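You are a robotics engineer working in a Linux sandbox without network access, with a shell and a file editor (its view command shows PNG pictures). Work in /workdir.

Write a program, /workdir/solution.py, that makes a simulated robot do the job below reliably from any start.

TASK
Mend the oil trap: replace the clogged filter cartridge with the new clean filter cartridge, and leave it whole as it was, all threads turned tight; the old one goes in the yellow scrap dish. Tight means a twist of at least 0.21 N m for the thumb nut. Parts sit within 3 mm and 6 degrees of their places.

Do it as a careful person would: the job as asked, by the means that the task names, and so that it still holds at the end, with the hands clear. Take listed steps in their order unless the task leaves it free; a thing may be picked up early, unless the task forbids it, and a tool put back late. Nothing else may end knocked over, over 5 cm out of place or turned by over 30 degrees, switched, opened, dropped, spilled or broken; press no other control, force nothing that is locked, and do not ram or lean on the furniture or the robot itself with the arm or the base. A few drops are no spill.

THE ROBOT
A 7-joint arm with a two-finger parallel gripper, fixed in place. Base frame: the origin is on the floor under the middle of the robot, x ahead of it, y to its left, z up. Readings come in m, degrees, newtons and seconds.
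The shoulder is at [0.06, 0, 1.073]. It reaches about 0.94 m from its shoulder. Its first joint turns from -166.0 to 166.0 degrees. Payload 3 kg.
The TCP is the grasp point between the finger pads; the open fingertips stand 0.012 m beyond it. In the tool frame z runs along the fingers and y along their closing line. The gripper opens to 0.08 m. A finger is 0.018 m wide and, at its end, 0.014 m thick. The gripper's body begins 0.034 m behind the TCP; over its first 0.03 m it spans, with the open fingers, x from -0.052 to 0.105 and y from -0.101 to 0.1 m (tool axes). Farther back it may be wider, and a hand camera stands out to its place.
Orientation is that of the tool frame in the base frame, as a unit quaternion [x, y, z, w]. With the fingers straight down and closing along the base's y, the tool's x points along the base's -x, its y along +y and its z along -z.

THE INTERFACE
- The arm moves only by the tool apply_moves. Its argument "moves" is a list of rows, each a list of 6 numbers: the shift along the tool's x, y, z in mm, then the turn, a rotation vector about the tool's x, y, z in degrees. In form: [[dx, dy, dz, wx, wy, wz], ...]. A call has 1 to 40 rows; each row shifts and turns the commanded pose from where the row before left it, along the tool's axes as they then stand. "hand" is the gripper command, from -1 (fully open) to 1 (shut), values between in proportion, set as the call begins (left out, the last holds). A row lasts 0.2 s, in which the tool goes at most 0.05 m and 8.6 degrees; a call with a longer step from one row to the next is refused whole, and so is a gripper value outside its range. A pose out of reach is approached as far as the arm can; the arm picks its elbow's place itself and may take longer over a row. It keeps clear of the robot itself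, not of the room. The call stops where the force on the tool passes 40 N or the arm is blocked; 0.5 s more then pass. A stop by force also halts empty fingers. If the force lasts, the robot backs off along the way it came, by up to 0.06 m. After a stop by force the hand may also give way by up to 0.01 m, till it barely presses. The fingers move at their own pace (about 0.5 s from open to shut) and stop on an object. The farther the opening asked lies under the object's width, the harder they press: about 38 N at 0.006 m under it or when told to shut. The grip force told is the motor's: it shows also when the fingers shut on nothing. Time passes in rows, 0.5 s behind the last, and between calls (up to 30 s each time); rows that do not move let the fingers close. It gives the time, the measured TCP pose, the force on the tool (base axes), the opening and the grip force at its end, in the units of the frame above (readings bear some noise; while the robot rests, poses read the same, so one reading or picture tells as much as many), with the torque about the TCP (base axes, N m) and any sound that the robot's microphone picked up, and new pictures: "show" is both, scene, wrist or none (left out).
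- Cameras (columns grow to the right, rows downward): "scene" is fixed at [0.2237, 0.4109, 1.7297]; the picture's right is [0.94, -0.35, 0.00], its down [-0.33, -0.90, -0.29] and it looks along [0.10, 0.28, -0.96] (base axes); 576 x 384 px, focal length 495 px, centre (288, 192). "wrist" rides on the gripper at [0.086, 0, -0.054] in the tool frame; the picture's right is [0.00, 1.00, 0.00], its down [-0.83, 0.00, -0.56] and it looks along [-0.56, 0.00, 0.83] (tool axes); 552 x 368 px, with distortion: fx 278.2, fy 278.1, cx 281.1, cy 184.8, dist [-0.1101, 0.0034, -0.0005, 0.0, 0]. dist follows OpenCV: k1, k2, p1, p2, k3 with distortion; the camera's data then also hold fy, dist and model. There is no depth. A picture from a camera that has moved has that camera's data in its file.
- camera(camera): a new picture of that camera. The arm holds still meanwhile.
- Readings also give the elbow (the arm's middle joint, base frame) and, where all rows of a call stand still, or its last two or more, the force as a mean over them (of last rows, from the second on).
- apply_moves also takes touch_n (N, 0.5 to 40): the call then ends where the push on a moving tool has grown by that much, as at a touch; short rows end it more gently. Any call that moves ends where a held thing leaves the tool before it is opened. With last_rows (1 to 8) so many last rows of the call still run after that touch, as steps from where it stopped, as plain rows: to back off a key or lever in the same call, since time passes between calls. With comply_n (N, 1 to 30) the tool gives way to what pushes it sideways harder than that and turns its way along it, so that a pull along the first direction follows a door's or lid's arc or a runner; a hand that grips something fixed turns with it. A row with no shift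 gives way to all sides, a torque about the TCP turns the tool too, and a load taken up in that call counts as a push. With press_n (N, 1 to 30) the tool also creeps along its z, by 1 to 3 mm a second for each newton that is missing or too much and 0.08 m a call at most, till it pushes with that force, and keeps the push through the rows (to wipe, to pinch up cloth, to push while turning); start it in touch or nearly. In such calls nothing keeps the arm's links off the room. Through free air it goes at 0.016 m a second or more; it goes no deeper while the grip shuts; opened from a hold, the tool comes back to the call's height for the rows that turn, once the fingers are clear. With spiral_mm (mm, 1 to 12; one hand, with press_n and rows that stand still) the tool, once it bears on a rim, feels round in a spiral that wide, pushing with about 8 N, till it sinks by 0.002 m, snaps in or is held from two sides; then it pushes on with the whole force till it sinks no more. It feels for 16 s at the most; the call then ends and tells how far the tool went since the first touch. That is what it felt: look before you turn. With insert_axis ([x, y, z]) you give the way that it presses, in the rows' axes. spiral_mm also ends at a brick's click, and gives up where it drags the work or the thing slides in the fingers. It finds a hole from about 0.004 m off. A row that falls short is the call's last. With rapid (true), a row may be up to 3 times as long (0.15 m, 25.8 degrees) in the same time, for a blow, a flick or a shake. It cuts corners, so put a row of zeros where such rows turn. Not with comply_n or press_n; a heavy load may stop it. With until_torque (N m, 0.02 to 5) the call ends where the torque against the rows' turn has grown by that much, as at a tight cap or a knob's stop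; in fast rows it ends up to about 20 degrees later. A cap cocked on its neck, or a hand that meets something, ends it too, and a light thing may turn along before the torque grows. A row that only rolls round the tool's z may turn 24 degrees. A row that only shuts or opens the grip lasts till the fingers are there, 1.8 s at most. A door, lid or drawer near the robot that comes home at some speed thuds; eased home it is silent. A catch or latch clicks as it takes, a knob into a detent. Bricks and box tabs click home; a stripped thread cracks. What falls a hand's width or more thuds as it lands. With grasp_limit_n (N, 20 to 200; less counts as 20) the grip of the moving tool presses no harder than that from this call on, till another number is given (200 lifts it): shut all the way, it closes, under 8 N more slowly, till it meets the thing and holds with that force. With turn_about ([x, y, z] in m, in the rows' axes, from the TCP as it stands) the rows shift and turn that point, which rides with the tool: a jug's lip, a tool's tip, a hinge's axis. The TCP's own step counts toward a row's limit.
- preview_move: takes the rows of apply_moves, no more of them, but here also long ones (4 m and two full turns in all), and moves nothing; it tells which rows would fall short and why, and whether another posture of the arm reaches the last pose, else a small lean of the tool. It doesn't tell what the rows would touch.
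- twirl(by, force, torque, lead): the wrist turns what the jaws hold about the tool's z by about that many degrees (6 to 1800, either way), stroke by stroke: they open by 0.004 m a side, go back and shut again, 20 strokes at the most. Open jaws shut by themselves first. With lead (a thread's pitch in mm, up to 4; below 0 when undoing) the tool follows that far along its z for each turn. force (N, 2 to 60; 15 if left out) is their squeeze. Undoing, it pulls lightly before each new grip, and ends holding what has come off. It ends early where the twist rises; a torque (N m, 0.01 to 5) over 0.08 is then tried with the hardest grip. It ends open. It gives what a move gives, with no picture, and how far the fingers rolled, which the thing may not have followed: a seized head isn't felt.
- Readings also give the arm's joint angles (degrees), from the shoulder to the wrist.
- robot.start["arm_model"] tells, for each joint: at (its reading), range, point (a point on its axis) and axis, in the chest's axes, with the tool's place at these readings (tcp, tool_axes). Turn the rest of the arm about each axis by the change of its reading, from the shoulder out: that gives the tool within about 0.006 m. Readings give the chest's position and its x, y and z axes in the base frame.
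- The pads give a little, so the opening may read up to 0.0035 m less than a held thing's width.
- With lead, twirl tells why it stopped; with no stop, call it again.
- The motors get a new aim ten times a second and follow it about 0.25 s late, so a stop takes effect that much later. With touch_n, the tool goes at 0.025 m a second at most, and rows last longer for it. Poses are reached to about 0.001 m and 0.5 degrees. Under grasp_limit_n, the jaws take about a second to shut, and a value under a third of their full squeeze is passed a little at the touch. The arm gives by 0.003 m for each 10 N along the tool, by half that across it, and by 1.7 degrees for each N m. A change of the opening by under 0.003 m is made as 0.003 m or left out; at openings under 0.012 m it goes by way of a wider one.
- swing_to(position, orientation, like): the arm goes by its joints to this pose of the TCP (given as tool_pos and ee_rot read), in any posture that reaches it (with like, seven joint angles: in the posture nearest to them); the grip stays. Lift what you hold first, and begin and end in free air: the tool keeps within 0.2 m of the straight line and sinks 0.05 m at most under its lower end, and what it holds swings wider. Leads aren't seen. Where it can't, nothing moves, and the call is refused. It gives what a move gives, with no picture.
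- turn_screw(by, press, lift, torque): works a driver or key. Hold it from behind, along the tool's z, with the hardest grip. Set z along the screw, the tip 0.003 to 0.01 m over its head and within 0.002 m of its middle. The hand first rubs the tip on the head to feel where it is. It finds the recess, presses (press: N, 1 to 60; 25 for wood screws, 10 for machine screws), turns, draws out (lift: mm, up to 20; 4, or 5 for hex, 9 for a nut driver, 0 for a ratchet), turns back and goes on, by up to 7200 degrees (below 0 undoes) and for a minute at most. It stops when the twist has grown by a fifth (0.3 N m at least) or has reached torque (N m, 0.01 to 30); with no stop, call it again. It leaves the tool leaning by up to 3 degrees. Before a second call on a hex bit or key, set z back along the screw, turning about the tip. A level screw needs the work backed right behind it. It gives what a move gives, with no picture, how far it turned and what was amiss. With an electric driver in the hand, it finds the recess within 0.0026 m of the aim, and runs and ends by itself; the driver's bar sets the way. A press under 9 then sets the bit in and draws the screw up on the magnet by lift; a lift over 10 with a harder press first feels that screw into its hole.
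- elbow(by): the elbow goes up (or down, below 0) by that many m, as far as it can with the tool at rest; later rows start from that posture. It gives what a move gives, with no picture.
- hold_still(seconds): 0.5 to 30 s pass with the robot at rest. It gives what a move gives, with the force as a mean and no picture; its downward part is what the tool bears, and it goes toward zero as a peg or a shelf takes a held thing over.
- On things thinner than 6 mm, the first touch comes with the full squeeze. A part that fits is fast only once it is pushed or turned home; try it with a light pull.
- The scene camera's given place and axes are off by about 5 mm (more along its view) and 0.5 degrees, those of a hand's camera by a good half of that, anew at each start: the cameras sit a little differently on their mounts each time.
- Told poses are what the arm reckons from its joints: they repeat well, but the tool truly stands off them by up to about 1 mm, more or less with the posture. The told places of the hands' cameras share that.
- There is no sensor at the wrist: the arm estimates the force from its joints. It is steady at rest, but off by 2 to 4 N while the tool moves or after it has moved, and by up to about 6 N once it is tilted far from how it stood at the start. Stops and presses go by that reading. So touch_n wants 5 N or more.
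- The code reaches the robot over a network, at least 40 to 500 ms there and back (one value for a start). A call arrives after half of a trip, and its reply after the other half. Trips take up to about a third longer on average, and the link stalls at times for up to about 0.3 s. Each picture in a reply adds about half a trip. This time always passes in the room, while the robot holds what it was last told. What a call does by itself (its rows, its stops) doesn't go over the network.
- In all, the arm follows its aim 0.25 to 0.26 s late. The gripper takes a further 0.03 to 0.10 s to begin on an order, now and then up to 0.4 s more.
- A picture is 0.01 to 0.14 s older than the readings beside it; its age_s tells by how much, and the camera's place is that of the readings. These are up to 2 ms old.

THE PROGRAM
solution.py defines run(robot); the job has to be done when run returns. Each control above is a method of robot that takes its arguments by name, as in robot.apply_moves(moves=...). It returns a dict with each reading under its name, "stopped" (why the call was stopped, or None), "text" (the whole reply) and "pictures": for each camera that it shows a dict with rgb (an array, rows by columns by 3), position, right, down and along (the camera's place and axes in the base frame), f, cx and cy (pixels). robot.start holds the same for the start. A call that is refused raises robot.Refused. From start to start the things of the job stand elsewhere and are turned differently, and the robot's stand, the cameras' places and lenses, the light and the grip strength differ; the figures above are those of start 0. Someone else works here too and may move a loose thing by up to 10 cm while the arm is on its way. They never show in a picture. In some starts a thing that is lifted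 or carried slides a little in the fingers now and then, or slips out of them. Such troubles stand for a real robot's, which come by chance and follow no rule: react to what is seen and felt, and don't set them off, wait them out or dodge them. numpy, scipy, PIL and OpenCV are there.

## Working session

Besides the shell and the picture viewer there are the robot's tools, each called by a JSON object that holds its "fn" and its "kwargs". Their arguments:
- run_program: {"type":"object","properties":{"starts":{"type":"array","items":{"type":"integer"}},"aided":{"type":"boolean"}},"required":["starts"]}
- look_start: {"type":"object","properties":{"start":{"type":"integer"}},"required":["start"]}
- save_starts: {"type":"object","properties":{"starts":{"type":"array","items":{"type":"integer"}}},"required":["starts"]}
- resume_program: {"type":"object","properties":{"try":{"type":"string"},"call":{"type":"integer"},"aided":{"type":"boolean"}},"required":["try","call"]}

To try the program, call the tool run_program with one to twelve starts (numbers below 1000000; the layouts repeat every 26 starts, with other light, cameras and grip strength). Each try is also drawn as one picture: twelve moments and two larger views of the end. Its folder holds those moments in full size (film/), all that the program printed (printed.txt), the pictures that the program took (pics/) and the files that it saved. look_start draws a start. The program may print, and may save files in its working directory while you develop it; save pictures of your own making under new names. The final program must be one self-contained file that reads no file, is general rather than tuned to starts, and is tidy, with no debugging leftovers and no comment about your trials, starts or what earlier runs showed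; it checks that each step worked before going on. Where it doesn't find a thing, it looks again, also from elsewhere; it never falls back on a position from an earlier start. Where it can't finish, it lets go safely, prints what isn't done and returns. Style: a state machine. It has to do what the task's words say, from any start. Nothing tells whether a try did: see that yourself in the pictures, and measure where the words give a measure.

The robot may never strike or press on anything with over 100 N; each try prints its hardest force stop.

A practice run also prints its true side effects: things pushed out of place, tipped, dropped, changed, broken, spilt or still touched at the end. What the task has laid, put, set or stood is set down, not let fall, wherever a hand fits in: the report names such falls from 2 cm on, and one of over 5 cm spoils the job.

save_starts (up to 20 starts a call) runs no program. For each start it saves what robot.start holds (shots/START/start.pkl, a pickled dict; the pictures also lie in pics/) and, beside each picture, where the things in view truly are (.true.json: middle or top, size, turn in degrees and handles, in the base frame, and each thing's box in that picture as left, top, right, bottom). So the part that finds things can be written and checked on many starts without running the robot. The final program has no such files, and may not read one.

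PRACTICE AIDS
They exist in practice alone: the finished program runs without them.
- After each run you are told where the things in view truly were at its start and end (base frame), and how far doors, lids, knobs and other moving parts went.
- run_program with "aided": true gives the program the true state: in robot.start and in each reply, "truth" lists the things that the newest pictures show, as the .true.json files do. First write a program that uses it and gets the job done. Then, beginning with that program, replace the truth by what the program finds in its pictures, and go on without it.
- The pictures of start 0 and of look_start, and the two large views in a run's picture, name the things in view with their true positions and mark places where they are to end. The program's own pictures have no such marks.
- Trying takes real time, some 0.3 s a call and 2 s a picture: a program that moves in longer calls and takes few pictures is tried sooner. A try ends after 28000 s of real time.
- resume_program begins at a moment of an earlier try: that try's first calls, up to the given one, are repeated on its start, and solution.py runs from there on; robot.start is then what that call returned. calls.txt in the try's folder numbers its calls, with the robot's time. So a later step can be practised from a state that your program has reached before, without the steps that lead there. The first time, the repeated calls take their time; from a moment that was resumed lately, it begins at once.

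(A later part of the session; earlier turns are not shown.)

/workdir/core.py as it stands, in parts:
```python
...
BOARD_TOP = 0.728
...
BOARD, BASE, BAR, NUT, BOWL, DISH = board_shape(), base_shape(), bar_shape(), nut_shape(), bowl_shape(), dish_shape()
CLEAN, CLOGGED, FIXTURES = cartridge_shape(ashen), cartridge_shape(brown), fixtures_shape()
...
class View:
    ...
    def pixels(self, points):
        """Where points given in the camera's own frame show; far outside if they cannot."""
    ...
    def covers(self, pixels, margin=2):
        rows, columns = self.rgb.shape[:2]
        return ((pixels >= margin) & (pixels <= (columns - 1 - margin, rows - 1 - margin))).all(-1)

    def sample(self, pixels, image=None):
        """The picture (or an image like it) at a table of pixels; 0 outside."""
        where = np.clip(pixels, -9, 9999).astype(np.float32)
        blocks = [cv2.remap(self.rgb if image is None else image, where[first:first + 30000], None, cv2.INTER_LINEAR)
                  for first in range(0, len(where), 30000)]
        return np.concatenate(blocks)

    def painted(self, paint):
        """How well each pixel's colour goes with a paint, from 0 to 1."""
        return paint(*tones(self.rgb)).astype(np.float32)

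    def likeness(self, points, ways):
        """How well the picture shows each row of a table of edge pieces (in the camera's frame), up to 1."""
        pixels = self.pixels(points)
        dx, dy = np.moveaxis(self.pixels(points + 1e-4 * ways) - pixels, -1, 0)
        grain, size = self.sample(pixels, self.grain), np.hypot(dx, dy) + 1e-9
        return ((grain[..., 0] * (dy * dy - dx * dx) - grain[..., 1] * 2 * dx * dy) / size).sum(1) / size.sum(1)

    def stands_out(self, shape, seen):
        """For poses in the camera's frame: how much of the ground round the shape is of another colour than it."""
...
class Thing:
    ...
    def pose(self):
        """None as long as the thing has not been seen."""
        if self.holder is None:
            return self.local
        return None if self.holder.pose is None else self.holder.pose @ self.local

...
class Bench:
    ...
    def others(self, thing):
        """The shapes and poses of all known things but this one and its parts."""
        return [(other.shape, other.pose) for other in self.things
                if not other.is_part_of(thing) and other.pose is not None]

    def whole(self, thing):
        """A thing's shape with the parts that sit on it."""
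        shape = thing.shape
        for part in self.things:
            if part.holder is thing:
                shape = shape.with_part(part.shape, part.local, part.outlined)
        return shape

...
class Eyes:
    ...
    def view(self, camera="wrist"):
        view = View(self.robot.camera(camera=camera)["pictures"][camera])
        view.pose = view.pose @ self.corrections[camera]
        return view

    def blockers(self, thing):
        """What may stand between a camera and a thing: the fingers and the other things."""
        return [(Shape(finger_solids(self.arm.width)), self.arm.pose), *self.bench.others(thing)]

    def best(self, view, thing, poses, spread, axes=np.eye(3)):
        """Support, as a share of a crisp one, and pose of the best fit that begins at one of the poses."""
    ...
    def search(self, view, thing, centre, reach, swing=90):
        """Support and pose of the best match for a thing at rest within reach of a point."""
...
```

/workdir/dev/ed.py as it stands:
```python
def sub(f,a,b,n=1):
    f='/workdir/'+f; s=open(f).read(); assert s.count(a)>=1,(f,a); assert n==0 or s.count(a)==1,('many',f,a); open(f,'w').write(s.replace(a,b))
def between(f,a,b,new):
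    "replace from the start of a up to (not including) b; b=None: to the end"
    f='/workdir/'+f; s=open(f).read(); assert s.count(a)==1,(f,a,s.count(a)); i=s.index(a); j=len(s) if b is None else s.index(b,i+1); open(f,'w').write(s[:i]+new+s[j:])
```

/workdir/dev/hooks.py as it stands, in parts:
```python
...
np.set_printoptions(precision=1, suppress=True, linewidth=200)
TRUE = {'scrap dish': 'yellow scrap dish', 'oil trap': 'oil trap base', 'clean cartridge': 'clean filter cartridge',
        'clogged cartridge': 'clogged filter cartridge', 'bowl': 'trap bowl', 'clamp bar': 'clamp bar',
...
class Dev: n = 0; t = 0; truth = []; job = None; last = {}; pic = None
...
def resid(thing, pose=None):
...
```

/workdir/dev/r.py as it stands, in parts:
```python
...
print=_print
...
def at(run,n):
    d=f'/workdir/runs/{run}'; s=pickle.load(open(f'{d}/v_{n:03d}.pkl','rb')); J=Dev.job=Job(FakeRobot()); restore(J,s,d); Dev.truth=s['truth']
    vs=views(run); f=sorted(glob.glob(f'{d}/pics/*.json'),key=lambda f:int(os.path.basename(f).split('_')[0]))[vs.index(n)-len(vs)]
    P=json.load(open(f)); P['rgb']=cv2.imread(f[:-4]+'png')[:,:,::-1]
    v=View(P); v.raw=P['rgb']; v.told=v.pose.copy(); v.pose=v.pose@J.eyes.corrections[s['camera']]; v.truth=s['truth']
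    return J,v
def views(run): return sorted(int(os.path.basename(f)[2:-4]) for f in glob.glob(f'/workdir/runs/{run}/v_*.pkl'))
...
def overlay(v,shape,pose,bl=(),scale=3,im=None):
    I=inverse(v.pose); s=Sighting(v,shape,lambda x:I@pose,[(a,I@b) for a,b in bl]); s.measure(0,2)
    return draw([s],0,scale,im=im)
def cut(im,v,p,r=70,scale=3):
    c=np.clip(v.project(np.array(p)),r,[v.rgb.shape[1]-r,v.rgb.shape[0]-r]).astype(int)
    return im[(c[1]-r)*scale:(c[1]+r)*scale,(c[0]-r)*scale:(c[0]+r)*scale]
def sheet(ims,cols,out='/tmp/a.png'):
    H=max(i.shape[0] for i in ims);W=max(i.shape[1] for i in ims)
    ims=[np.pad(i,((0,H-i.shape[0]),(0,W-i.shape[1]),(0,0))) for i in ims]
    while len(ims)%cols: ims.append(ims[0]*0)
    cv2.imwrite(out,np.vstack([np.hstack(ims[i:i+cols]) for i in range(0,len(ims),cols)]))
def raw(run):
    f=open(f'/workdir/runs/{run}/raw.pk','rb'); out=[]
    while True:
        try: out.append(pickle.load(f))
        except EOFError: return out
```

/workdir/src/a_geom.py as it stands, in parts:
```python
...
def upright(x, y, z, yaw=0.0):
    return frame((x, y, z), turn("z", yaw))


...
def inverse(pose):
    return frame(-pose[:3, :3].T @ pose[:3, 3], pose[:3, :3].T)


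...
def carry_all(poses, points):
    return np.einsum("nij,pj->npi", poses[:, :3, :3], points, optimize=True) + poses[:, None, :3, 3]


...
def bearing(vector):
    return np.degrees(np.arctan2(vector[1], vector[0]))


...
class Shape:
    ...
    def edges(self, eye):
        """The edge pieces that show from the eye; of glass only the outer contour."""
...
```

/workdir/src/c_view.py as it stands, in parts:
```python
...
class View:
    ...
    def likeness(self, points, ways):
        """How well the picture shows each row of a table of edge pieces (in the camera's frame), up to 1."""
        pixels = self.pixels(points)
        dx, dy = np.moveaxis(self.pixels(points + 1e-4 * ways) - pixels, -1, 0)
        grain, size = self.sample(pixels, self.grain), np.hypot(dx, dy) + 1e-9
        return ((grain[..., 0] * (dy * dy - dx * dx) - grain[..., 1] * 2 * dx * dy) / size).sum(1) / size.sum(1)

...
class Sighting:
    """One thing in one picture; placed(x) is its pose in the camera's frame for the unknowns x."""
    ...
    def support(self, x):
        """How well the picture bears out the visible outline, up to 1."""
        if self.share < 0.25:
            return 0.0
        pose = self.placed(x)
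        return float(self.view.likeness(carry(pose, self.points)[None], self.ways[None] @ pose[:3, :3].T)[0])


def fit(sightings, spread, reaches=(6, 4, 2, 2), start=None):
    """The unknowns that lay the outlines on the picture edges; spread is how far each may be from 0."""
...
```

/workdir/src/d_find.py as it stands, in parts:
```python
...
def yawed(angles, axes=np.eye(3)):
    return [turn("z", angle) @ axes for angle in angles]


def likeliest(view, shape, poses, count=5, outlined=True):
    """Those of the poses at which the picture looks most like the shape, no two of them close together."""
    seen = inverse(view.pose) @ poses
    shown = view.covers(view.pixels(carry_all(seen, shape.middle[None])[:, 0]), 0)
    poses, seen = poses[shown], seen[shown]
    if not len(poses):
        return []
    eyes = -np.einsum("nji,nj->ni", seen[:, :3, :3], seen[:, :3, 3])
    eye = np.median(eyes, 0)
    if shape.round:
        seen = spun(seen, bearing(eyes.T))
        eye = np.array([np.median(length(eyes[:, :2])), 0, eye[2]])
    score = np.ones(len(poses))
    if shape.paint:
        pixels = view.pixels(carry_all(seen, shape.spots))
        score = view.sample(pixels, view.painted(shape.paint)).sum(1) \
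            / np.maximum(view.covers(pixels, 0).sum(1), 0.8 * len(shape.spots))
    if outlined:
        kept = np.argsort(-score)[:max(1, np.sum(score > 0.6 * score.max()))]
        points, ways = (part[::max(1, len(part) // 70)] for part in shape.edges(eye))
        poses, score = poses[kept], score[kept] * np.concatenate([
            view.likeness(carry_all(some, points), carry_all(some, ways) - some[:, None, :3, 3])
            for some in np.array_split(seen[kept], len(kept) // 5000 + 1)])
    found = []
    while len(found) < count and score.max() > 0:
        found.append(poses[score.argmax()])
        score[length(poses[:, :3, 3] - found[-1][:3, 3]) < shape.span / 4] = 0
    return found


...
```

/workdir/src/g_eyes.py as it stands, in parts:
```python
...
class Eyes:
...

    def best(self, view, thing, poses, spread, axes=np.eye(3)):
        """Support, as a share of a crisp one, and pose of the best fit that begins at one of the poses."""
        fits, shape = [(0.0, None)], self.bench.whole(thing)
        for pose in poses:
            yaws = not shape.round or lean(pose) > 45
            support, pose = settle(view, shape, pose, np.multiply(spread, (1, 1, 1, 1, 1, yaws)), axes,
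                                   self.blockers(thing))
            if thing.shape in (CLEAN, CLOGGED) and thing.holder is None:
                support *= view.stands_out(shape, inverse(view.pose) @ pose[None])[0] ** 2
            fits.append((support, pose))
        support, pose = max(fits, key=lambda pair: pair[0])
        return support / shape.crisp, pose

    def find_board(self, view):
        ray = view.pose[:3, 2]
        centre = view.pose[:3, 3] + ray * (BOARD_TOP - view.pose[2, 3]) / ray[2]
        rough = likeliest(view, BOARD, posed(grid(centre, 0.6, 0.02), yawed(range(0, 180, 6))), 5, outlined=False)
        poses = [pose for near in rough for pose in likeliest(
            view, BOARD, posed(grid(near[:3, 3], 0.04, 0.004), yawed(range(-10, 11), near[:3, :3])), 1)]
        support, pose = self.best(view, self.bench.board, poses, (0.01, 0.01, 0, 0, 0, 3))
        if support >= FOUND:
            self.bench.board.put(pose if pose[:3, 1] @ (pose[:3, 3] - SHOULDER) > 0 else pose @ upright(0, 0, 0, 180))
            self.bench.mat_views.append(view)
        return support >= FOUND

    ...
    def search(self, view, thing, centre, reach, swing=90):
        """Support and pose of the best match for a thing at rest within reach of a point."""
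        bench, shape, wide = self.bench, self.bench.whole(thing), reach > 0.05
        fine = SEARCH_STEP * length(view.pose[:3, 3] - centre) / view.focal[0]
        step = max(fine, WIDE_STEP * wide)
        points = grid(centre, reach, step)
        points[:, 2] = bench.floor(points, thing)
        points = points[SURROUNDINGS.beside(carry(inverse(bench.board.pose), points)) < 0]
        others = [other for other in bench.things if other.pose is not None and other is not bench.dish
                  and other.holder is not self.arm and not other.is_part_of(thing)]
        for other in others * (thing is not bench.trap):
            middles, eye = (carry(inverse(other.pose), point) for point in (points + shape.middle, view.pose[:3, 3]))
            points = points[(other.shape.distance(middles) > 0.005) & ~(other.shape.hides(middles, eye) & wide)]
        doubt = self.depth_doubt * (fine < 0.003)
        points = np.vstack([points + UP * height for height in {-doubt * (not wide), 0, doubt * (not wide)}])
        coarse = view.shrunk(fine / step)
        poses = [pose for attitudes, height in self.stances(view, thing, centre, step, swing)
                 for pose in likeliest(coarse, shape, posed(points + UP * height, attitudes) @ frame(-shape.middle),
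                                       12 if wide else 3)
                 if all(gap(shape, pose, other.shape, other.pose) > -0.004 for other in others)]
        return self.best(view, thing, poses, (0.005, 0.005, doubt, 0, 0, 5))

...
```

```bash
cd /workdir && W=175 dev/lg 022_start0 0 70 | head -60; echo ......; W=175 dev/lg 022_start0 240 270 | head -20; grep -n "!! TRUE" runs/022_start0/log.txt | cut -c1-150
```

```text
[0 0] ===== SURVEY
[2 1] spot oil trap 0.84 [0.93, 0.84] err [-5.7 0.8 -0.5] dyaw 0.8
[2 1] spot scrap dish 1.05 [1.05] err [-5.9 -1.8 0. ] tilt 0.0/None dyaw 0.3
[2 1] spot clean cartridge 0.64 [0.64] err [-4.9 4. -0.1] tilt 90.0/90
[2 1] ===== CALIBRATE
[5 9] spot oil trap 0.97 [0.72, 0.97] err [-2.4 1. 0.9] dyaw 0.4
[7 13] spot oil trap 0.94 [0.94, 0.94] err [-1.4 -2.5 1.6] dyaw 0.6
[9 17] spot oil trap 0.94 [0.94, 0.94] err [ 1.8 -0.3 1.9] dyaw 0.6
[9 17] calibrate True [-2.96, -0.32, 2.45, -0.02, 0.39, 0.06] err [-0.8 -0.6 -0.5] dyaw 0.6
[9 17] ===== READY_CARTRIDGE
[12 22] spot clean cartridge 0.84 [0.81, 0.84, 0.82] err [ 1.3 0.7 -0.1] tilt 90.0/90
[15 32] clasp clean cartridge w 0.0367 err [ 1.2 -0.6 0.9] tilt 90.0/90 tool-err [ 1.5 0.4 -0.4] local [-31.4 -0. -12.8]
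[16 48] !! TRUE clean cartridge in hand [-2.9 0. -0.6 -0.1] [0.222, 0.515, 0.886] 90 -90.0
[17 48] see_held clean cartridge True [0.74, 1.15] err [-0.9 0.4 1.2] tilt 90.4/90 tool-err [ 1.3 0.4 -0.8] local [-33.1 0.5 -14.3]
[19 57] lower clean cartridge above 0.7 err [-0.7 0.2 1.7] tilt 89.8/90 tool-err [ 1.2 0.2 -1.3] local [-33.1 0.5 -14.3]
[20 58] !! TRUE scrap dish at rest [ 4.1 9.2 -0. -0. ] None None -1.0
[20 58] !! TRUE oil trap at rest [2.8 4.6 0.5 0. ] [0.328, 0.676, 0.787] 0 17.0
[20 58] !! TRUE clean cartridge in hand [-1.2 1.9 1.8 0.2] [0.22, 0.516, 0.738] 90 -91.0
[20 58] !! TRUE clogged cartridge at rest [2.8 4.6 0. 0. ] [0.328, 0.676, 0.78] 0 17.0
[20 58] !! TRUE bowl at rest [2.8 4.6 0. 0. ] [0.328, 0.676, 0.788] 0 17.0
[20 58] !! TRUE clamp bar at rest [2.8 4.6 0. 0. ] [0.328, 0.676, 0.827] 0 17.0
[20 58] !! TRUE first nut at rest [ 1.9 6.5 -0.5 0. ] [0.274, 0.66, 0.84] 0 17.0
[20 58] !! TRUE second nut at rest [ 2.8 3.7 -0.5 0. ] [0.381, 0.693, 0.84] 0 17.0
[22 60] spot clean cartridge 0.00 [0.48, 0.51, 0.56] err [-1.2 -0.2 0.9] tilt 90.0/90
[26 68] spot clean cartridge 0.00 [0.56, 0.56, 0.56] err [-1.2 -0.2 0.9] tilt 90.0/90
[28 72] spot clean cartridge 0.70 [0.7, 0.66, 0.66] err [ 0. -1.1 0.9] tilt 90.0/90
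[30 79] spot clean cartridge 0.00 [0.65, 0.64, 0.65] err [ 0. -1.1 0.9] tilt 90.0/90
[32 82] spot clean cartridge 0.00 [0.68, 0.68, 0.68] err [ 0. -1.1 0.9] tilt 90.0/90
[34 85] spot clean cartridge 0.00 [0.0, 0.0, 0.13] err [ 0. -1.1 0.9] tilt 90.0/90
[36 88] spot clean cartridge 0.00 [0.0, 0.0, 0.21] err [ 0. -1.1 0.9] tilt 90.0/90
[38 90] spot clean cartridge 0.00 [0.0, 0.0, 0.21] err [ 0. -1.1 0.9] tilt 90.0/90
[40 94] spot clean cartridge 0.00 [0.53, 0.53, 0.64] err [ 0. -1.1 0.9] tilt 90.0/90
[42 97] spot clean cartridge 0.00 [0.0, 0.0, 0.44] err [ 0. -1.1 0.9] tilt 90.0/90
[42 97] seek clean cartridge err [ 0. -1.1 0.9] tilt 90.0/90
[42 97] let_go clean cartridge err [ 0. -1.1 0.9] tilt 90.0/90
[45 103] spot clean cartridge 0.94 [0.94] err [-0.5 -0.3 0.9] tilt 90.0/90
[47 110] PRINT Trying to stand the clean cartridge within reach: something is in the way of the hand.
[47 110] ===== RECOVER
[48 117] ===== READY_CARTRIDGE
[51 118] spot clean cartridge 1.00 [1.0] err [-0.1 -0.4 0.9] tilt 90.0/90
[54 128] clasp clean cartridge w 0.0367 err [-0.1 -0.2 -0.1] tilt 90.0/90 tool-err [ 0.1 -0.2 0.1] local [-27.9 -0.1 15.2]
[56 139] see_held clean cartridge True [1.52, 1.48] err [-0. -0.5 -0.7] tilt 0.5/0 tool-err [-0.6 0.4 0.4] local [-27.8 -0.1 14.9]
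[58 148] lower clean cartridge above -0.5 err [-0.4 -0. -0.5] tilt 0.2/0 tool-err [-0.6 0.1 -0.1] local [-27.8 -0.1 14.9]
[61 151] spot clean cartridge 1.42 [1.42] err [-0.4 -0.6 0. ]
[61 151] let_go clean cartridge err [-0.4 -0.6 0. ]
[61 151] ===== BRING_TRAP_NEAR
[61 151] ===== UNDO_NUTS
[64 156] spot oil trap 0.00 [0.2, 0.52, 0.51] err [-2.8 -4.6 -0.5] dyaw 1.6
[66 162] spot oil trap 0.88 [0.88] err [-1.7 0.1 -0.5] dyaw 0.7
[66 162] seek oil trap err [-1.7 0.1 -0.5] dyaw 0.7
[68 167] spot oil trap 0.95 [0.95] err [-0.9 0.6 -0.5] dyaw 0.7
......
[240 496] see_held bowl True [] err [ 0.2 -0.2 -0.4] tilt 0.3/0 tool-err [ 0. -0.3 0.4] local [ 0.6 0.1 48.4]
[240 496] spot oil trap 1.18 [1.18] err [-0.5 -0.8 -0.5] dyaw 0.8
[242 500] lower bowl above -0.3 err [-0.8 -0.2 -0.3] tilt 0.1/0 tool-err [0.6 0.5 0.3] local [ 0.6 0.1 48.4]
[245 503] spot oil trap 1.21 [1.21] err [-0.3 -0.7 -0.5] dyaw 0.8
[245 503] see_seated bowl True [1.41] err [-0.3 0.3 0. ]
[245 503] let_go bowl err [-0.3 0.3 0. ]
[245 503] ===== FIT_BAR
[248 508] spot clamp bar 1.05 [1.05] err [-0.7 -1.2 0. ] dyaw 0.1
[250 515] !! TRUE clamp bar at rest [-94.3 5.2 -0. 0. ] [0.304, 0.581, 0.734] 0 179.0
[252 518] PRINT Trying to fit the clamp bar: the fingers have missed the clamp bar.
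[252 518] ===== RECOVER
[253 524] ===== FIT_BAR
[256 526] spot clamp bar 0.96 [0.14, 0.21, 0.96] err [-0.5 -0.8 0. ] dyaw 0.3
[256 526] PRINT Trying to fit the clamp bar: the hand cannot get at the clamp bar.
[256 526] ===== RECOVER
[257 528] ===== FIT_BAR
[258 529] PRINT Trying to fit the clamp bar: the hand cannot get at the clamp bar.
[258 529] ===== RECOVER
[259 530] ===== FIT_BAR
[260 531] PRINT Trying to fit the clamp bar: the hand cannot get at the clamp bar.
23:[16 48] !! TRUE clean cartridge in hand [-2.9  0.  -0.6 -0.1] [0.222, 0.515, 0.886] 90 -90.0
29:[20 58] !! TRUE scrap dish at rest [ 4.1  9.2 -0.  -0. ] None None -1.0
30:[20 58] !! TRUE oil trap at rest [2.8 4.6 0.5 0. ] [0.328, 0.676, 0.787] 0 17.0
31:[20 58] !! TRUE clean cartridge in hand [-1.2  1.9  1.8  0.2] [0.22, 0.516, 0.738] 90 -91.0
32:[20 58] !! TRUE clogged cartridge at rest [2.8 4.6 0.  0. ] [0.328, 0.676, 0.78] 0 17.0
33:[20 58] !! TRUE bowl at rest [2.8 4.6 0.  0. ] [0.328, 0.676, 0.788] 0 17.0
34:[20 58] !! TRUE clamp bar at rest [2.8 4.6 0.  0. ] [0.328, 0.676, 0.827] 0 17.0
35:[20 58] !! TRUE first thumb nut at rest [ 1.9  6.5 -0.5  0. ] [0.274, 0.66, 0.84] 0 17.0
36:[20 58] !! TRUE second thumb nut at rest [ 2.8  3.7 -0.5  0. ] [0.381, 0.693, 0.84] 0 17.0
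182:[160 343] !! TRUE second thumb nut at rest [0.2 0.3 3.5 1. ] [0.38, 0.694, 0.852] 1 -105.0
304:[250 515] !! TRUE clamp bar at rest [-94.3   5.2  -0.    0. ] [0.304, 0.581, 0.734] 0 179.0
```

View /workdir/runs/022_start0/film.png

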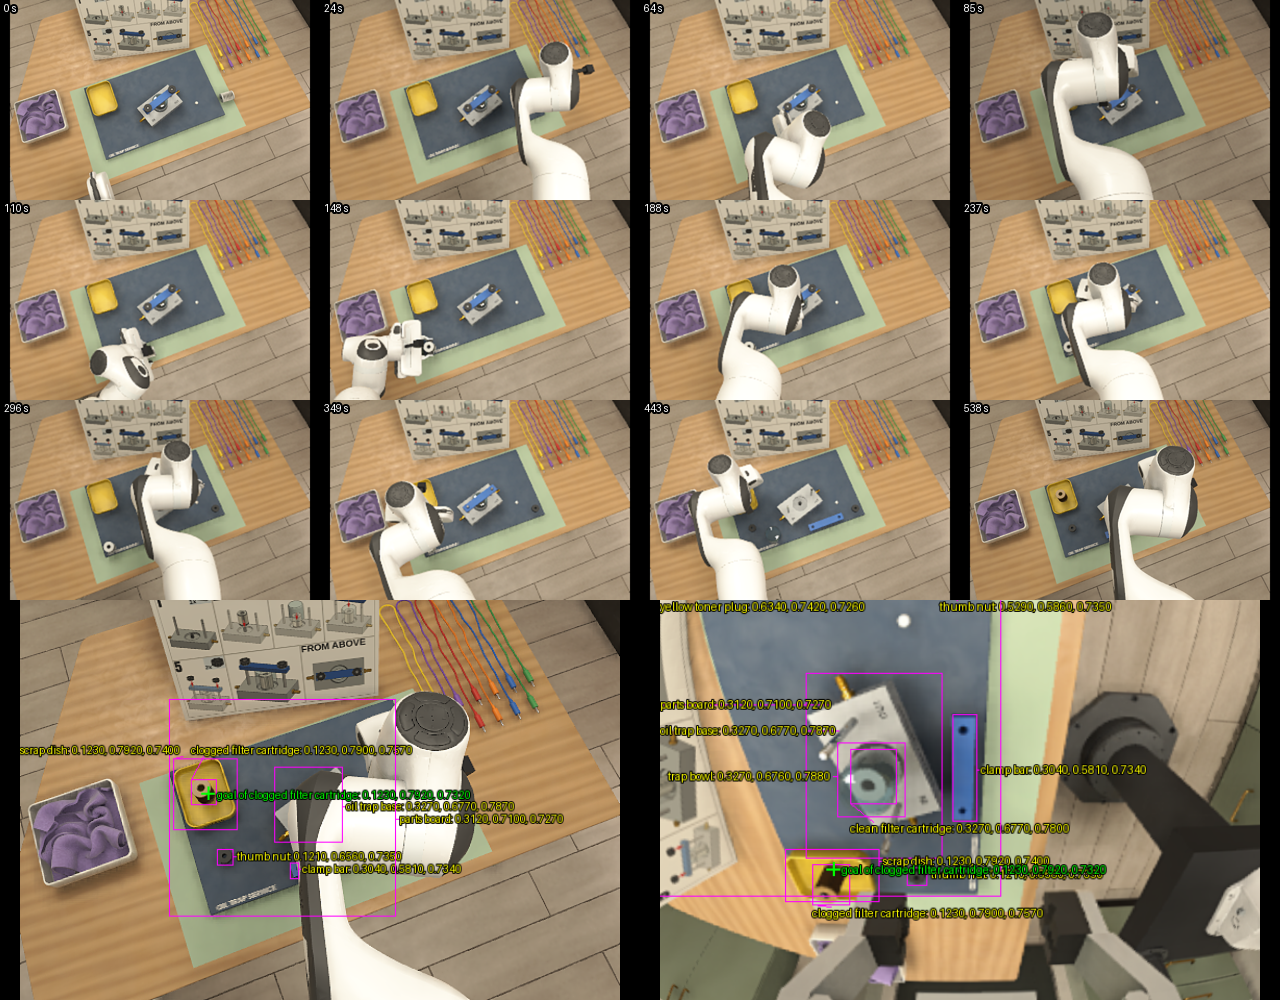

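```bash
cd /workdir && for s in 2 4 5; do echo == $s; grep  "!! TRUE\|PRINT\|=====\|seek" runs/022_start$s/log.txt | sed 's/  */ /g' | cut -c1-130 | head -42; done
```

```text
== 2
[0 0] ===== SURVEY
[2 1] ===== CALIBRATE
[9 21] ===== READY_CARTRIDGE
[10 23] !! TRUE scrap dish at rest [-3.1 4.5 0. -0. ] None None 0.0
[22 55] ===== BRING_TRAP_NEAR
[22 55] ===== UNDO_NUTS
[130 288] ===== LIFT_BAR
[141 316] PRINT Trying to take off the clamp bar: something is in the way of the clamp bar.
[141 316] ===== RECOVER
[142 323] ===== LIFT_BAR
[146 335] PRINT Trying to take off the clamp bar: something is in the way of the clamp bar.
[146 335] ===== RECOVER
[147 342] ===== LIFT_BAR
[151 353] PRINT Trying to take off the clamp bar: something is in the way of the clamp bar.
[151 353] ===== RECOVER
[152 360] ===== LIFT_BAR
[156 372] PRINT Trying to take off the clamp bar: something is in the way of the clamp bar.
[156 372] ===== GIVE_UP
[162 388] !! TRUE oil trap at rest [1.5 4.3 0.5 0. ] [0.323, 0.639, 0.787] 0 -13.0
[162 388] !! TRUE clean cartridge at rest [1.2 6.3 0. 0. ] [0.573, 0.592, 0.753] 0 57.0
[162 388] !! TRUE clogged cartridge at rest [ 1.5 4.3 -0. 0. ] [0.323, 0.639, 0.78] 0 -13.0
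[162 388] !! TRUE bowl at rest [ 1.5 4.3 -0. 0. ] [0.323, 0.639, 0.788] 0 -13.0
[162 388] !! TRUE clamp bar in hand [ 1.6 3. 0.3 -0.1] [0.443, 0.525, 0.726] 0 -180.0
[163 391] !! TRUE first thumb nut at rest [ 0.2 4.9 -0.5 0. ] [0.313, 0.742, 0.735] 0 -132.0
[167 400] PRINT Not done: take off the clamp bar; take off the bowl; put the clogged cartridge in the scrap dish; fit the clean ca
[167 400] PRINT calls 167 sim 400s real 627s cpu 26s
== 4
[0 0] ===== SURVEY
[2 1] ===== CALIBRATE
[9 18] ===== READY_CARTRIDGE
[22 50] ===== BRING_TRAP_NEAR
[33 66] ===== UNDO_NUTS
[136 271] ===== LIFT_BAR
[148 299] !! TRUE clamp bar in hand [ 1. -4. 0.2 -0.2] [0.367, 0.517, 0.726] 0 -180.0
[150 301] ===== LIFT_BOWL
[164 329] ===== SCRAP_CLOGGED
[178 356] ===== FIT_CLEAN
[195 386] ===== FIT_BOWL
[211 413] ===== FIT_BAR
[216 426] PRINT Trying to fit the clamp bar: something is in the way of the hand.
[216 426] ===== RECOVER
[217 432] ===== FIT_BAR
[222 442] PRINT Trying to fit the clamp bar: something is in the way of the hand.
[222 442] ===== RECOVER
[223 448] ===== FIT_BAR
[228 457] PRINT Trying to fit the clamp bar: something is in the way of the hand.
[228 457] ===== RECOVER
[229 464] ===== FIT_BAR
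[234 473] PRINT Trying to fit the clamp bar: something is in the way of the hand.
[234 473] ===== GIVE_UP
[237 486] PRINT Not done: fit the clamp bar; screw on the thumb nuts; tighten the thumb nuts; put the trap back; check the work.
[237 486] PRINT calls 237 sim 486s real 699s cpu 24s
== 5
[0 0] ===== SURVEY
[2 1] ===== CALIBRATE
[9 20] ===== READY_CARTRIDGE
[9 20] ===== BRING_TRAP_NEAR
[20 38] ===== UNDO_NUTS
[124 250] ===== LIFT_BAR
[138 280] ===== LIFT_BOWL
[152 311] ===== SCRAP_CLOGGED
[166 340] ===== FIT_CLEAN
[183 373] ===== FIT_BOWL
[199 404] ===== FIT_BAR
[215 433] ===== FIT_NUTS
[233 482] !! TRUE oil trap at rest [ 2.6 -11.8 0.5 -0. ] [0.486, 0.634, 0.787] 0 -19.0
[233 482] !! TRUE clean cartridge at rest [ 2.6 -11.8 -0. -0. ] [0.486, 0.634, 0.78] 0 45.0
[233 482] !! TRUE bowl at rest [ 3.6 -12.8 -0. -0. ] [0.487, 0.633, 0.788] 0 -9.0
[233 482] !! TRUE clamp bar at rest [ 2.6 -11.8 -0. -0. ] [0.486, 0.634, 0.827] 0 -19.0
[237 488] !! TRUE second thumb nut at rest [ 6. -4.9 0.4 -0. ] [0.539, 0.615, 0.848] 0 -154.0
[343 683] ===== TIGHTEN
[379 782] ===== PUT_TRAP_BACK
[390 801] ===== INSPECT
[392 804] seek scrap dish err [ 0.3 -0.5 -0. ] tilt 0.0/None dyaw 0.1 (0.0s)
[394 806] seek clogged cartridge err [ 0.5 -0. -0. ] tilt 0.0/0 (0.0s)
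[396 808] seek oil trap err [-0.4 -0.4 -0.5] tilt 0.0/0 dyaw 0.6 (0.1s)
[397 808] PRINT The oil trap is mended, and the clogged cartridge is in the scrap dish.
[397 808] PRINT calls 397 sim 808s real 1244s cpu 31s
```

```bash
cd /workdir && cat > /tmp/k14.py <<'E'
import sys,re; sys.path.insert(0,'dev')
from r import *
J,v=at('022_start0',64); b=J.bench
t=[t for t in Dev.truth if t['name']=='oil trap base'][0]; T=upright(*t['centre'][:2],BOARD_TOP,t['yaw']); print(bearing(b.trap.pose[:3,0]),t)
s,p=J.eyes.best(v,b.trap,[T],(0.003,0.003,0,0,0,2)); print(s,resid(b.trap,p))
a=overlay(v,b.whole(b.trap),p,J.eyes.blockers(b.trap),scale=1)
J,v=at('022_start0',22); b=J.bench
s,p=J.eyes.best(v,b.clean,[b.clean.pose],(0.003,0.003,0,0,0,2)); print(s,resid(b.clean,p),v.stands_out(CLEAN,inverse(v.pose)@p[None]))
c=cut(overlay(v,CLEAN,p,J.eyes.blockers(b.clean),scale=3),v,b.clean.middle,61,3)
sheet([a,c],2)
E
python3 /tmp/k14.py
```

```text
18.608336540756277 {'name': 'oil trap base', 'centre': [0.328, 0.676, 0.787], 'size': [0.202, 0.092, 0.117], 'yaw': 17.0, 'tilt': 0, 'foot_top_z': [0.728, 0.845]}
0.9644801668157953 err [-0.6  0.4 -0.5] tilt 0.0/0 dyaw 0.5
0.4793996 err [-0.35  0.72  0.9 ] tilt 90.0/90 [0.73]
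```

View /tmp/a.png

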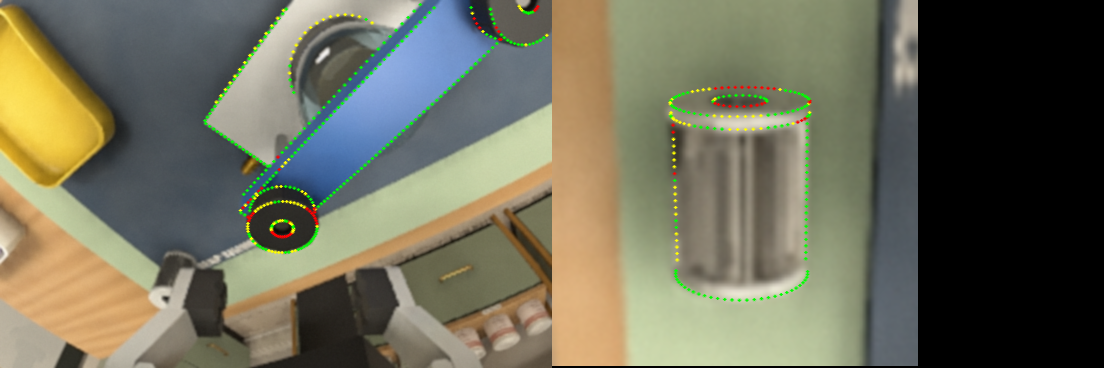

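```bash
cd /workdir && W=210 dev/lg 022_start5 221 236 all; cat > /tmp/k15.py <<'E'
import sys,re; sys.path.insert(0,'dev')
from r import *
J,v=at('022_start0',64); b=J.bench
t=[t for t in Dev.truth if t['name']=='oil trap base'][0]; T=upright(t['centre'][0]-.0006,t['centre'][1]+.0004,BOARD_TOP,t['yaw']+.5)
sh=b.whole(b.trap)
old=likeliest
def lk(view,shape,poses,*a,**k):
    r=old(view,shape,poses,*a,**k); print(len(poses),[resid(b.trap,p) for p in r])
    for p in r+[T]:
        seen=inverse(view.pose)@p[None]; pts,w=shape.edges(inverse(seen[0])[:3,3]); px=view.pixels(carry_all(seen,shape.spots))
        print(view.sample(px,view.painted(shape.paint)),view.covers(px,0),view.likeness(carry_all(seen,pts),carry_all(seen,w)-seen[:,None,:3,3]))
    return r
likeliest=lk; import r as R; R.likeliest=lk
print(J.eyes.search(v,b.trap,b.trap.middle,0.02,8)[0])
E
python3 /tmp/k15.py
```

```text
[221 447] . apply 1 [0. 0. 0. 0. 0. 0.] {'hand': 1.0, gl: 200} -> [654.3 466.2 742.9] F [-0.5, -0.8, 1.1] w 0.0272
[221 447] clasp second nut w 0.0272 err [ 0.4 -0.1 -0.5] tilt 0.0/1 yaw -173.0 tool-err [ 0.1 -0.4 0.5] local [-0.7 0. 14.9]
[222 451] . apply 13 [-150.7 122.8 -140.3 0.1 -0.2 -14.4] {} -> [533.3 619.5 883.1] F [-0.2, -0.5, -0.2] w 0.0272
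[223 451] see_held second nut True [1.2, 1.23] err [-0.2 0.6 -0.4] tilt 0.4/1 yaw -159.0 tool-err [-0.6 0.1 0.4] local [-1.1 0.4 15. ]
[223 451] spot oil trap 1.14 [1.14] err [ 0.1 -0.3 -0.5] dyaw 0.4
[224 454] . apply 1 [ 0.6 -0. -0. -0. 0.3 -0.1] {} -> [533.9 618.7 882.3] F [-0.5, -0.6, 1.0] w 0.0272
[225 455] . apply 4 [-0.1 0.4 12.5 0. -0.1 0.1] {'touch_n': 11} -> [533.1 618.2 869.4] F [-1.0, -0.8, 1.3] w 0.0272
[226 455] see_held second nut True [1.19, 1.21] err [-0.6 0.4 0.1] tilt 0.1/1 yaw -159.0 tool-err [-0.5 0.6 -0.1] local [-1.3 0.6 14.8]
[226 455] spot oil trap 1.14 [1.14] err [ 0. -0.3 -0.5] dyaw 0.4
[227 457] . apply 1 [-0.1 -0.2 0. -0.1 -0. 0.1] {} -> [533.1 618.2 869.6] F [-0.3, -1.0, 0.8] w 0.0272
[228 459] . apply 10 [-0.2 -0.1 22.7 -0. -0. -0.1] {'touch_n': 7} -> [533.6 619.4 858.9] F [-1.2, -0.5, 1.6] w 0.0272 ["stopped in row 8: the force on the tool changed by as much as was asked; the commanded pos
[228 459] lower second nut above 3.9 err [-1.1 0.6 -0.4] tilt 0.1/1 yaw -159.0 tool-err [-0.8 1. 0.4] local [-1.3 0.6 14.8]
[229 461] . apply 4 [ 0.9 0.3 -11.1 -0.1 -0.1 -0.3] {'touch_n': 13} -> [533. 618.1 869.9] F [0.1, 1.1, -1.3] w 0.0272
[230 461] see_held second nut True [1.22, 1.24] err [-0.4 0.4 -0.9] tilt 0.2/0 yaw -159.0 tool-err [-0.5 0.3 0.9] local [-1.4 0.2 15.3]
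[230 461] spot oil trap 1.12 [1.12] err [ 0.4 -0.2 -0.5] dyaw 0.4
[231 462] . apply 1 [-0.2 -0.2 0. -0. 0.1 0.1] {} -> [533.1 618.1 869.8] F [0.1, 1.1, -1.4] w 0.0272
[232 465] . apply 10 [-0.3 -0.1 22.5 -0. 0.1 0.1] {'touch_n': 7} -> [533.2 618.4 858.9] F [-0.6, 0.1, 1.1] w 0.0272 ["stopped in row 7: the force on the tool changed by as much as was asked; the commanded pose 
[232 465] lower second nut above 3.5 err [-0.2 0.7 -0.9] tilt 0.2/0 yaw -159.0 tool-err [-0.7 0.1 0.9] local [-1.4 0.2 15.3]
[233 482] !! TRUE oil trap at rest [ 2.6 -11.8 0.5 -0. ] [0.486, 0.634, 0.787] 0 -19.0
[233 482] !! TRUE clean cartridge at rest [ 2.6 -11.8 -0. -0. ] [0.486, 0.634, 0.78] 0 45.0
[233 482] !! TRUE bowl at rest [ 3.6 -12.8 -0. -0. ] [0.487, 0.633, 0.788] 0 -9.0
[233 482] !! TRUE clamp bar at rest [ 2.6 -11.8 -0. -0. ] [0.486, 0.634, 0.827] 0 -19.0
[233 482] . apply 3 [0. 0. 0. 0. 0. 0.] {'press_n': 8, 'spiral_mm': 3, 'insert_axis': [-0.0, 0.0, 1.0]} -> [539.6 615.3 855.4] F [-1.0, -7.3, 9.6] w 0.0262 ['the tool went since the first touch: [0.0066, -0.003
[234 483] . apply 1 [0. 0. 0. 0. 0. 0.] {} -> [539.6 615.3 855.4] F [-1.0, -6.9, 9.4] w 0.0262
[235 485] . apply 5 [-0.1 -0. 8. 0. -0. 0. ] {'touch_n': 7} -> [539.4 614.8 855.2] F [-3.7, -2.3, 0.6] w 0.0262 ["stopped in row 5: the force on the tool changed by as much as was asked; the commanded pose now 
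[235 485] lower second nut above -0.2 err [ 0. 1.1 -0.6] tilt 0.2/0 yaw -154.0 tool-err [-1.1 -0.2 0.6] local [-1.4 0.2 15.3]
[236 486] . apply 1 [0. 0. 0. 0. 0. 0.] {'hand': -0.18, gl: 200} -> [540. 615.6 855. ] F [-1.4, -0.3, 1.0] w 0.0474
13797 ['err [-8.39 -1.83 -0.5 ] tilt 0.0/0 dyaw 0.7', 'err [  9.66 -19.88  -0.5 ] tilt 0.0/0 dyaw 5.4']
[[0. 1. 1. 1. 1. 1. 1. 0.]] [[ True  True  True  True  True  True  True False]] [0.3]
[[0.32 1.   0.2  0.   1.   1.   1.   0.  ]] [[ True  True  True  True  True  True  True False]] [0.03]
[[0.28 1.   1.   1.   1.   0.   1.   0.  ]] [[ True  True  True  True  True False  True False]] [0.26]
0.5158204288496343
```

```bash
cd /workdir && cat > /tmp/p3.py <<'E'
import sys; sys.path.insert(0,'dev')
from ed import *
sub('src/c_view.py','''        return ((grain[..., 0] * (dy * dy - dx * dx) - grain[..., 1] * 2 * dx * dy) / size).sum(1) / size.sum(1)''',
'''        shown = np.maximum((size * self.covers(pixels, 0)).sum(1), 0.6 * np.median(size, 1) * size.shape[1])
        return ((grain[..., 0] * (dy * dy - dx * dx) - grain[..., 1] * 2 * dx * dy) / size).sum(1) / shown''')
sub('src/d_find.py','count=5, outlined=True):','count=5, spacing=0.005, outlined=True):')
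sub('src/d_find.py','< shape.span / 4] = 0','< spacing] = 0')
sub('src/g_eyes.py','yawed(range(0, 180, 6))), 5, outlined=False)','yawed(range(0, 180, 6))), 5, 0.07, False)')
sub('src/g_eyes.py','''                                       12 if wide else 3)''','''                                       *((12, shape.span / 4) if wide else (4,)))''')
sub('src/g_eyes.py','spread, axes=np.eye(3)):','spread, axes=np.eye(3), wary=False):')
sub('src/g_eyes.py','if thing.shape in (CLEAN, CLOGGED) and thing.holder is None:','if wary and thing.shape in (CLEAN, CLOGGED):')
sub('src/g_eyes.py','(0.005, 0.005, doubt, 0, 0, 5))','(0.005, 0.005, doubt, 0, 0, 5), wary=wide)')
E
python3 /tmp/p3.py; python3 /tmp/k15.py | tail -1; cat > /tmp/k16.py <<'E'
import sys,re; sys.path.insert(0,'dev')
from r import *
for run in ('021_start8','021_start3','021_start13','021_start1','022_start0','022_start2','022_start4','022_start5'):
    ns=views(run); J,v=at(run,ns[4]); b=J.bench; P=b.board.pose; corr=J.eyes.corrections['wrist']
    TT=[t for n,_,_,o in raw(run)[:17] for t in o.get('truth',[]) if t['name']=='parts board']
    vs=[at(run,n)[1] for n in ns[1:4]]
    for w in vs: w.pose=w.told@corr
    S=[Sighting(w,BOARD,(lambda w:lambda x:inverse(w.pose)@P@upright(x[0],x[1],0,x[2]))(w),[(s,inverse(w.pose)@p) for s,p in b.others(b.board)]) for w in vs]
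    x=fit(S,[0.004,0.004,0.7],(8,5,3,2)); Q=P@upright(x[0],x[1],0,x[2])
    print(run,TT[:1] and (TT[0]['centre'],TT[0]['yaw']),(P[:2,3]*1e3),'%.1f'%bearing(P[:3,0]),'->',Q[:2,3]*1e3,'%.1f'%bearing(Q[:3,0]),[(round(s.share,2),round(s.support(x),2)) for s in S])
E
python3 /tmp/k16.py; cat /tmp/e12.py | head -30; cat /tmp/plan.py
```

```text
0.9642798302986503
021_start8 ([0.195, 0.667, 0.727], -47.0) [193.45 665.69] -47.5 -> [193.26 669.48] -47.5 [(np.float64(0.25), 0.0), (np.float64(0.67), 0.77), (np.float64(0.6), 0.78)]
021_start3 ([0.372, 0.615, 0.727], 2.0) [371.52 613.59] 1.3 -> [373.99 614.63] 1.3 [(np.float64(0.69), 0.8), (np.float64(0.35), 0.9), (np.float64(0.25), 0.89)]
021_start13 ([0.435, 0.602, 0.727], -4.0) [433.28 603.73] -4.7 -> [432.75 601.85] -4.0 [(np.float64(0.54), 0.75), (np.float64(0.49), 0.82), (np.float64(0.54), 0.78)]
021_start1 ([0.608, 0.253, 0.727], -88.0) [606.39 252.25] -88.2 -> [608.25 252.21] -88.3 [(np.float64(0.25), 0.0), (np.float64(0.44), 0.82), (np.float64(0.76), 0.78)]
022_start0 ([0.31, 0.705, 0.727], 0.0) [308.85 705.82] -0.3 -> [309.01 704.82] 0.4 [(np.float64(0.57), 0.8), (np.float64(0.52), 0.87), (np.float64(0.37), 0.79)]
022_start2 ([0.369, 0.707, 0.727], 0.0) [372.15 706.1 ] 0.3 -> [369.06 707.76] 0.2 [(np.float64(0.65), 0.84), (np.float64(0.46), 0.89), (np.float64(0.23), 0.0)]
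022_start4 ([0.327, 0.707, 0.727], -3.0) [326.34 706.17] -2.8 -> [326.   706.71] -2.6 [(np.float64(0.49), 0.82), (np.float64(0.34), 0.79), (np.float64(0.57), 0.8)]
022_start5 ([0.445, 0.605, 0.727], -4.0) [443.41 606.31] -4.1 -> [444.54 604.5 ] -3.9 [(np.float64(0.51), 0.79), (np.float64(0.27), 0.88), (np.float64(0.72), 0.77)]
import sys; sys.path.insert(0,'/workdir/dev')
from t import *
class Hand: pose=frame((0,0,2.)); width=0.08
ims=[];fs=[]
for s in map(int,sys.argv[1:]) if sys.argv[1:] else SHOTS:
    v=shot(s); b=Bench(); t0=time.time(); e=Eyes(None,Hand(),b); out=[]
    ok=e.find_board(v); im=overlay(v,BOARD,b.board.pose,scale=1)
    for th,n,k in ((b.trap,'oil trap base','centre'),(b.dish,'yellow scrap dish','top'),(b.clean,'clean filter cartridge','centre')):
        su,p=e.search(v,th,b.board.middle,0.4); th.put(p); out.append('%.2f %3.0f'%(su,1e3*length(th.middle[:2]-truth(v,n)[0][k][:2]))+' L'*bool(th.lying)); im=overlay(v,th.shape,p,scale=1,im=im)
    true=truth(v,'clean filter cartridge')[0]['centre']; b.things.append(Thing('x',BOWL)); b.things[-1].put(upright(*true[:2],0.72)); b.clean.local=None
    su,p=e.search(v,b.clean,b.board.middle,0.4); out.append('false %.2f'%su)
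    fs.append(cut(overlay(v,CLEAN,p),v,carry(p,CLEAN.middle),40))
    print(s,ok,out,'%.0fs'%(time.time()-t0)); ims.append(im)
sheet(fs,6)
import sys; sys.path.insert(0,'/workdir/dev')
from t import *
class Hand: pose=frame((0,0,2.)); width=0.08
ims=[]
for s in map(int,sys.argv[1:]) if sys.argv[1:] else range(26):
    v=shot(s); b=Bench(); t0=time.time(); H=Hand(); e=Eyes(None,H,b); out=[]
    ok=[e.find_board(v)]+[e.spot(v,th,b.board.middle,0.4) for th in (b.trap,b.dish,b.clean)]
    t=truth(v,'oil trap base')[0]; e.align_scene(np.r_[t['centre'][:2]-b.trap.pose[:2,3],0]); b.trap.put(upright(*t['centre'][:2],BOARD_TOP,bearing(b.trap.pose[:3,0]))); T=b.trap.pose
    out.append(f"{all(ok) or ok} {1e3*length(b.clean.middle-truth(v,'clean filter cartridge')[0]['centre']):.0f} {time.time()-t0:.0f}s")
    desc=lambda th,g:'r%d p%d room%d'%(roll_of(g),round(np.degrees(np.arcsin(g[2,0]))),1e3*b.room(th,g))
    def pick(th,g): H.pose=g; th.put(th.pose,H)
    def park(th,lying=False):
        p=next(b.parking(th,lying)); out.append(f'{th.name[:3]}:{desc(th,b.holds(th,th.local,p)[0])}'); th.put(p)
    try:
        if b.clean.lying:
            if not b.standing_grips(b.clean): g=next(b.grips(b.clean)); out.append('ly '+desc(b.clean,g)); pick(b.clean,g); park(b.clean,True)
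            pick(b.clean,b.standing_grips(b.clean)[0]); park(b.clean)
        if not b.handy(b.clean): g=next(b.grips(b.clean)); out.append('far '+desc(b.clean,g)); pick(b.clean,g); park(b.clean)
        if b.stud_reach(b.trap.pose)>0.797:
            g=next(b.grips(b.trap)); p=b.trap_place(); out.append('TRAP %s %d %d'%(desc(b.trap,g),1e3*apart(p,T)[0],apart(p,T)[1])); b.trap.put(p)
        for th in (*b.nuts,b.bar,b.bowl):
            g=next(b.grips(th)) if th.shape is not NUT else b.grip(th,azimuth(th.middle)+45,0); pick(th,g); park(th)
        g,tool=next((g,tl[0]) for g in b.grips(b.clogged) for p in b.dish_places() for tl in [[x for x in b.holds(b.clogged,inverse(g)@b.clogged.pose,p)]] if tl)
        b.clogged.put(b.dish_places()[0])
        g,tool=next((g,tl[0]) for g in b.grips(b.clean) for tl in [b.holds(b.clean,inverse(g)@b.clean.pose,b.trap.pose@b.clean.seat)] if tl)
    except Exception as e: out.append('FAIL '+repr(e))
    print(s,'%.0fs'%(time.time()-t0),'|'.join(out))
    X,Y=np.meshgrid(np.arange(-.33,.33,.002),np.arange(.18,-.26,-.002)); P=carry(b.board.pose,np.stack([X,Y,0*X-.008],-1))
    im=np.full((220,330,3),255,np.uint8); im[b.on_mat(P)]=(200,255,200); I=inverse(b.board.pose)
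    for sh,p in b.obstacles(b.board)+[(BOARD,b.board.pose)]:
        for q in carry(I@p,sh.skin): cv2.circle(im,(int(165+q[0]*500),int(90-q[1]*500)),1,(0,0,0) if sh in(BOARD,FIXTURES) else (200,0,0) if sh is not CLEAN else (0,150,0),-1)
    q=carry(I,SHOULDER); cv2.circle(im,(int(165+q[0]*500),int(90-q[1]*500)),int(.785*500),(0,0,255),1); cv2.putText(im,str(s),(3,15),0,0.6,(0,0,255),2); ims.append(im)
sheet(ims,4)
```

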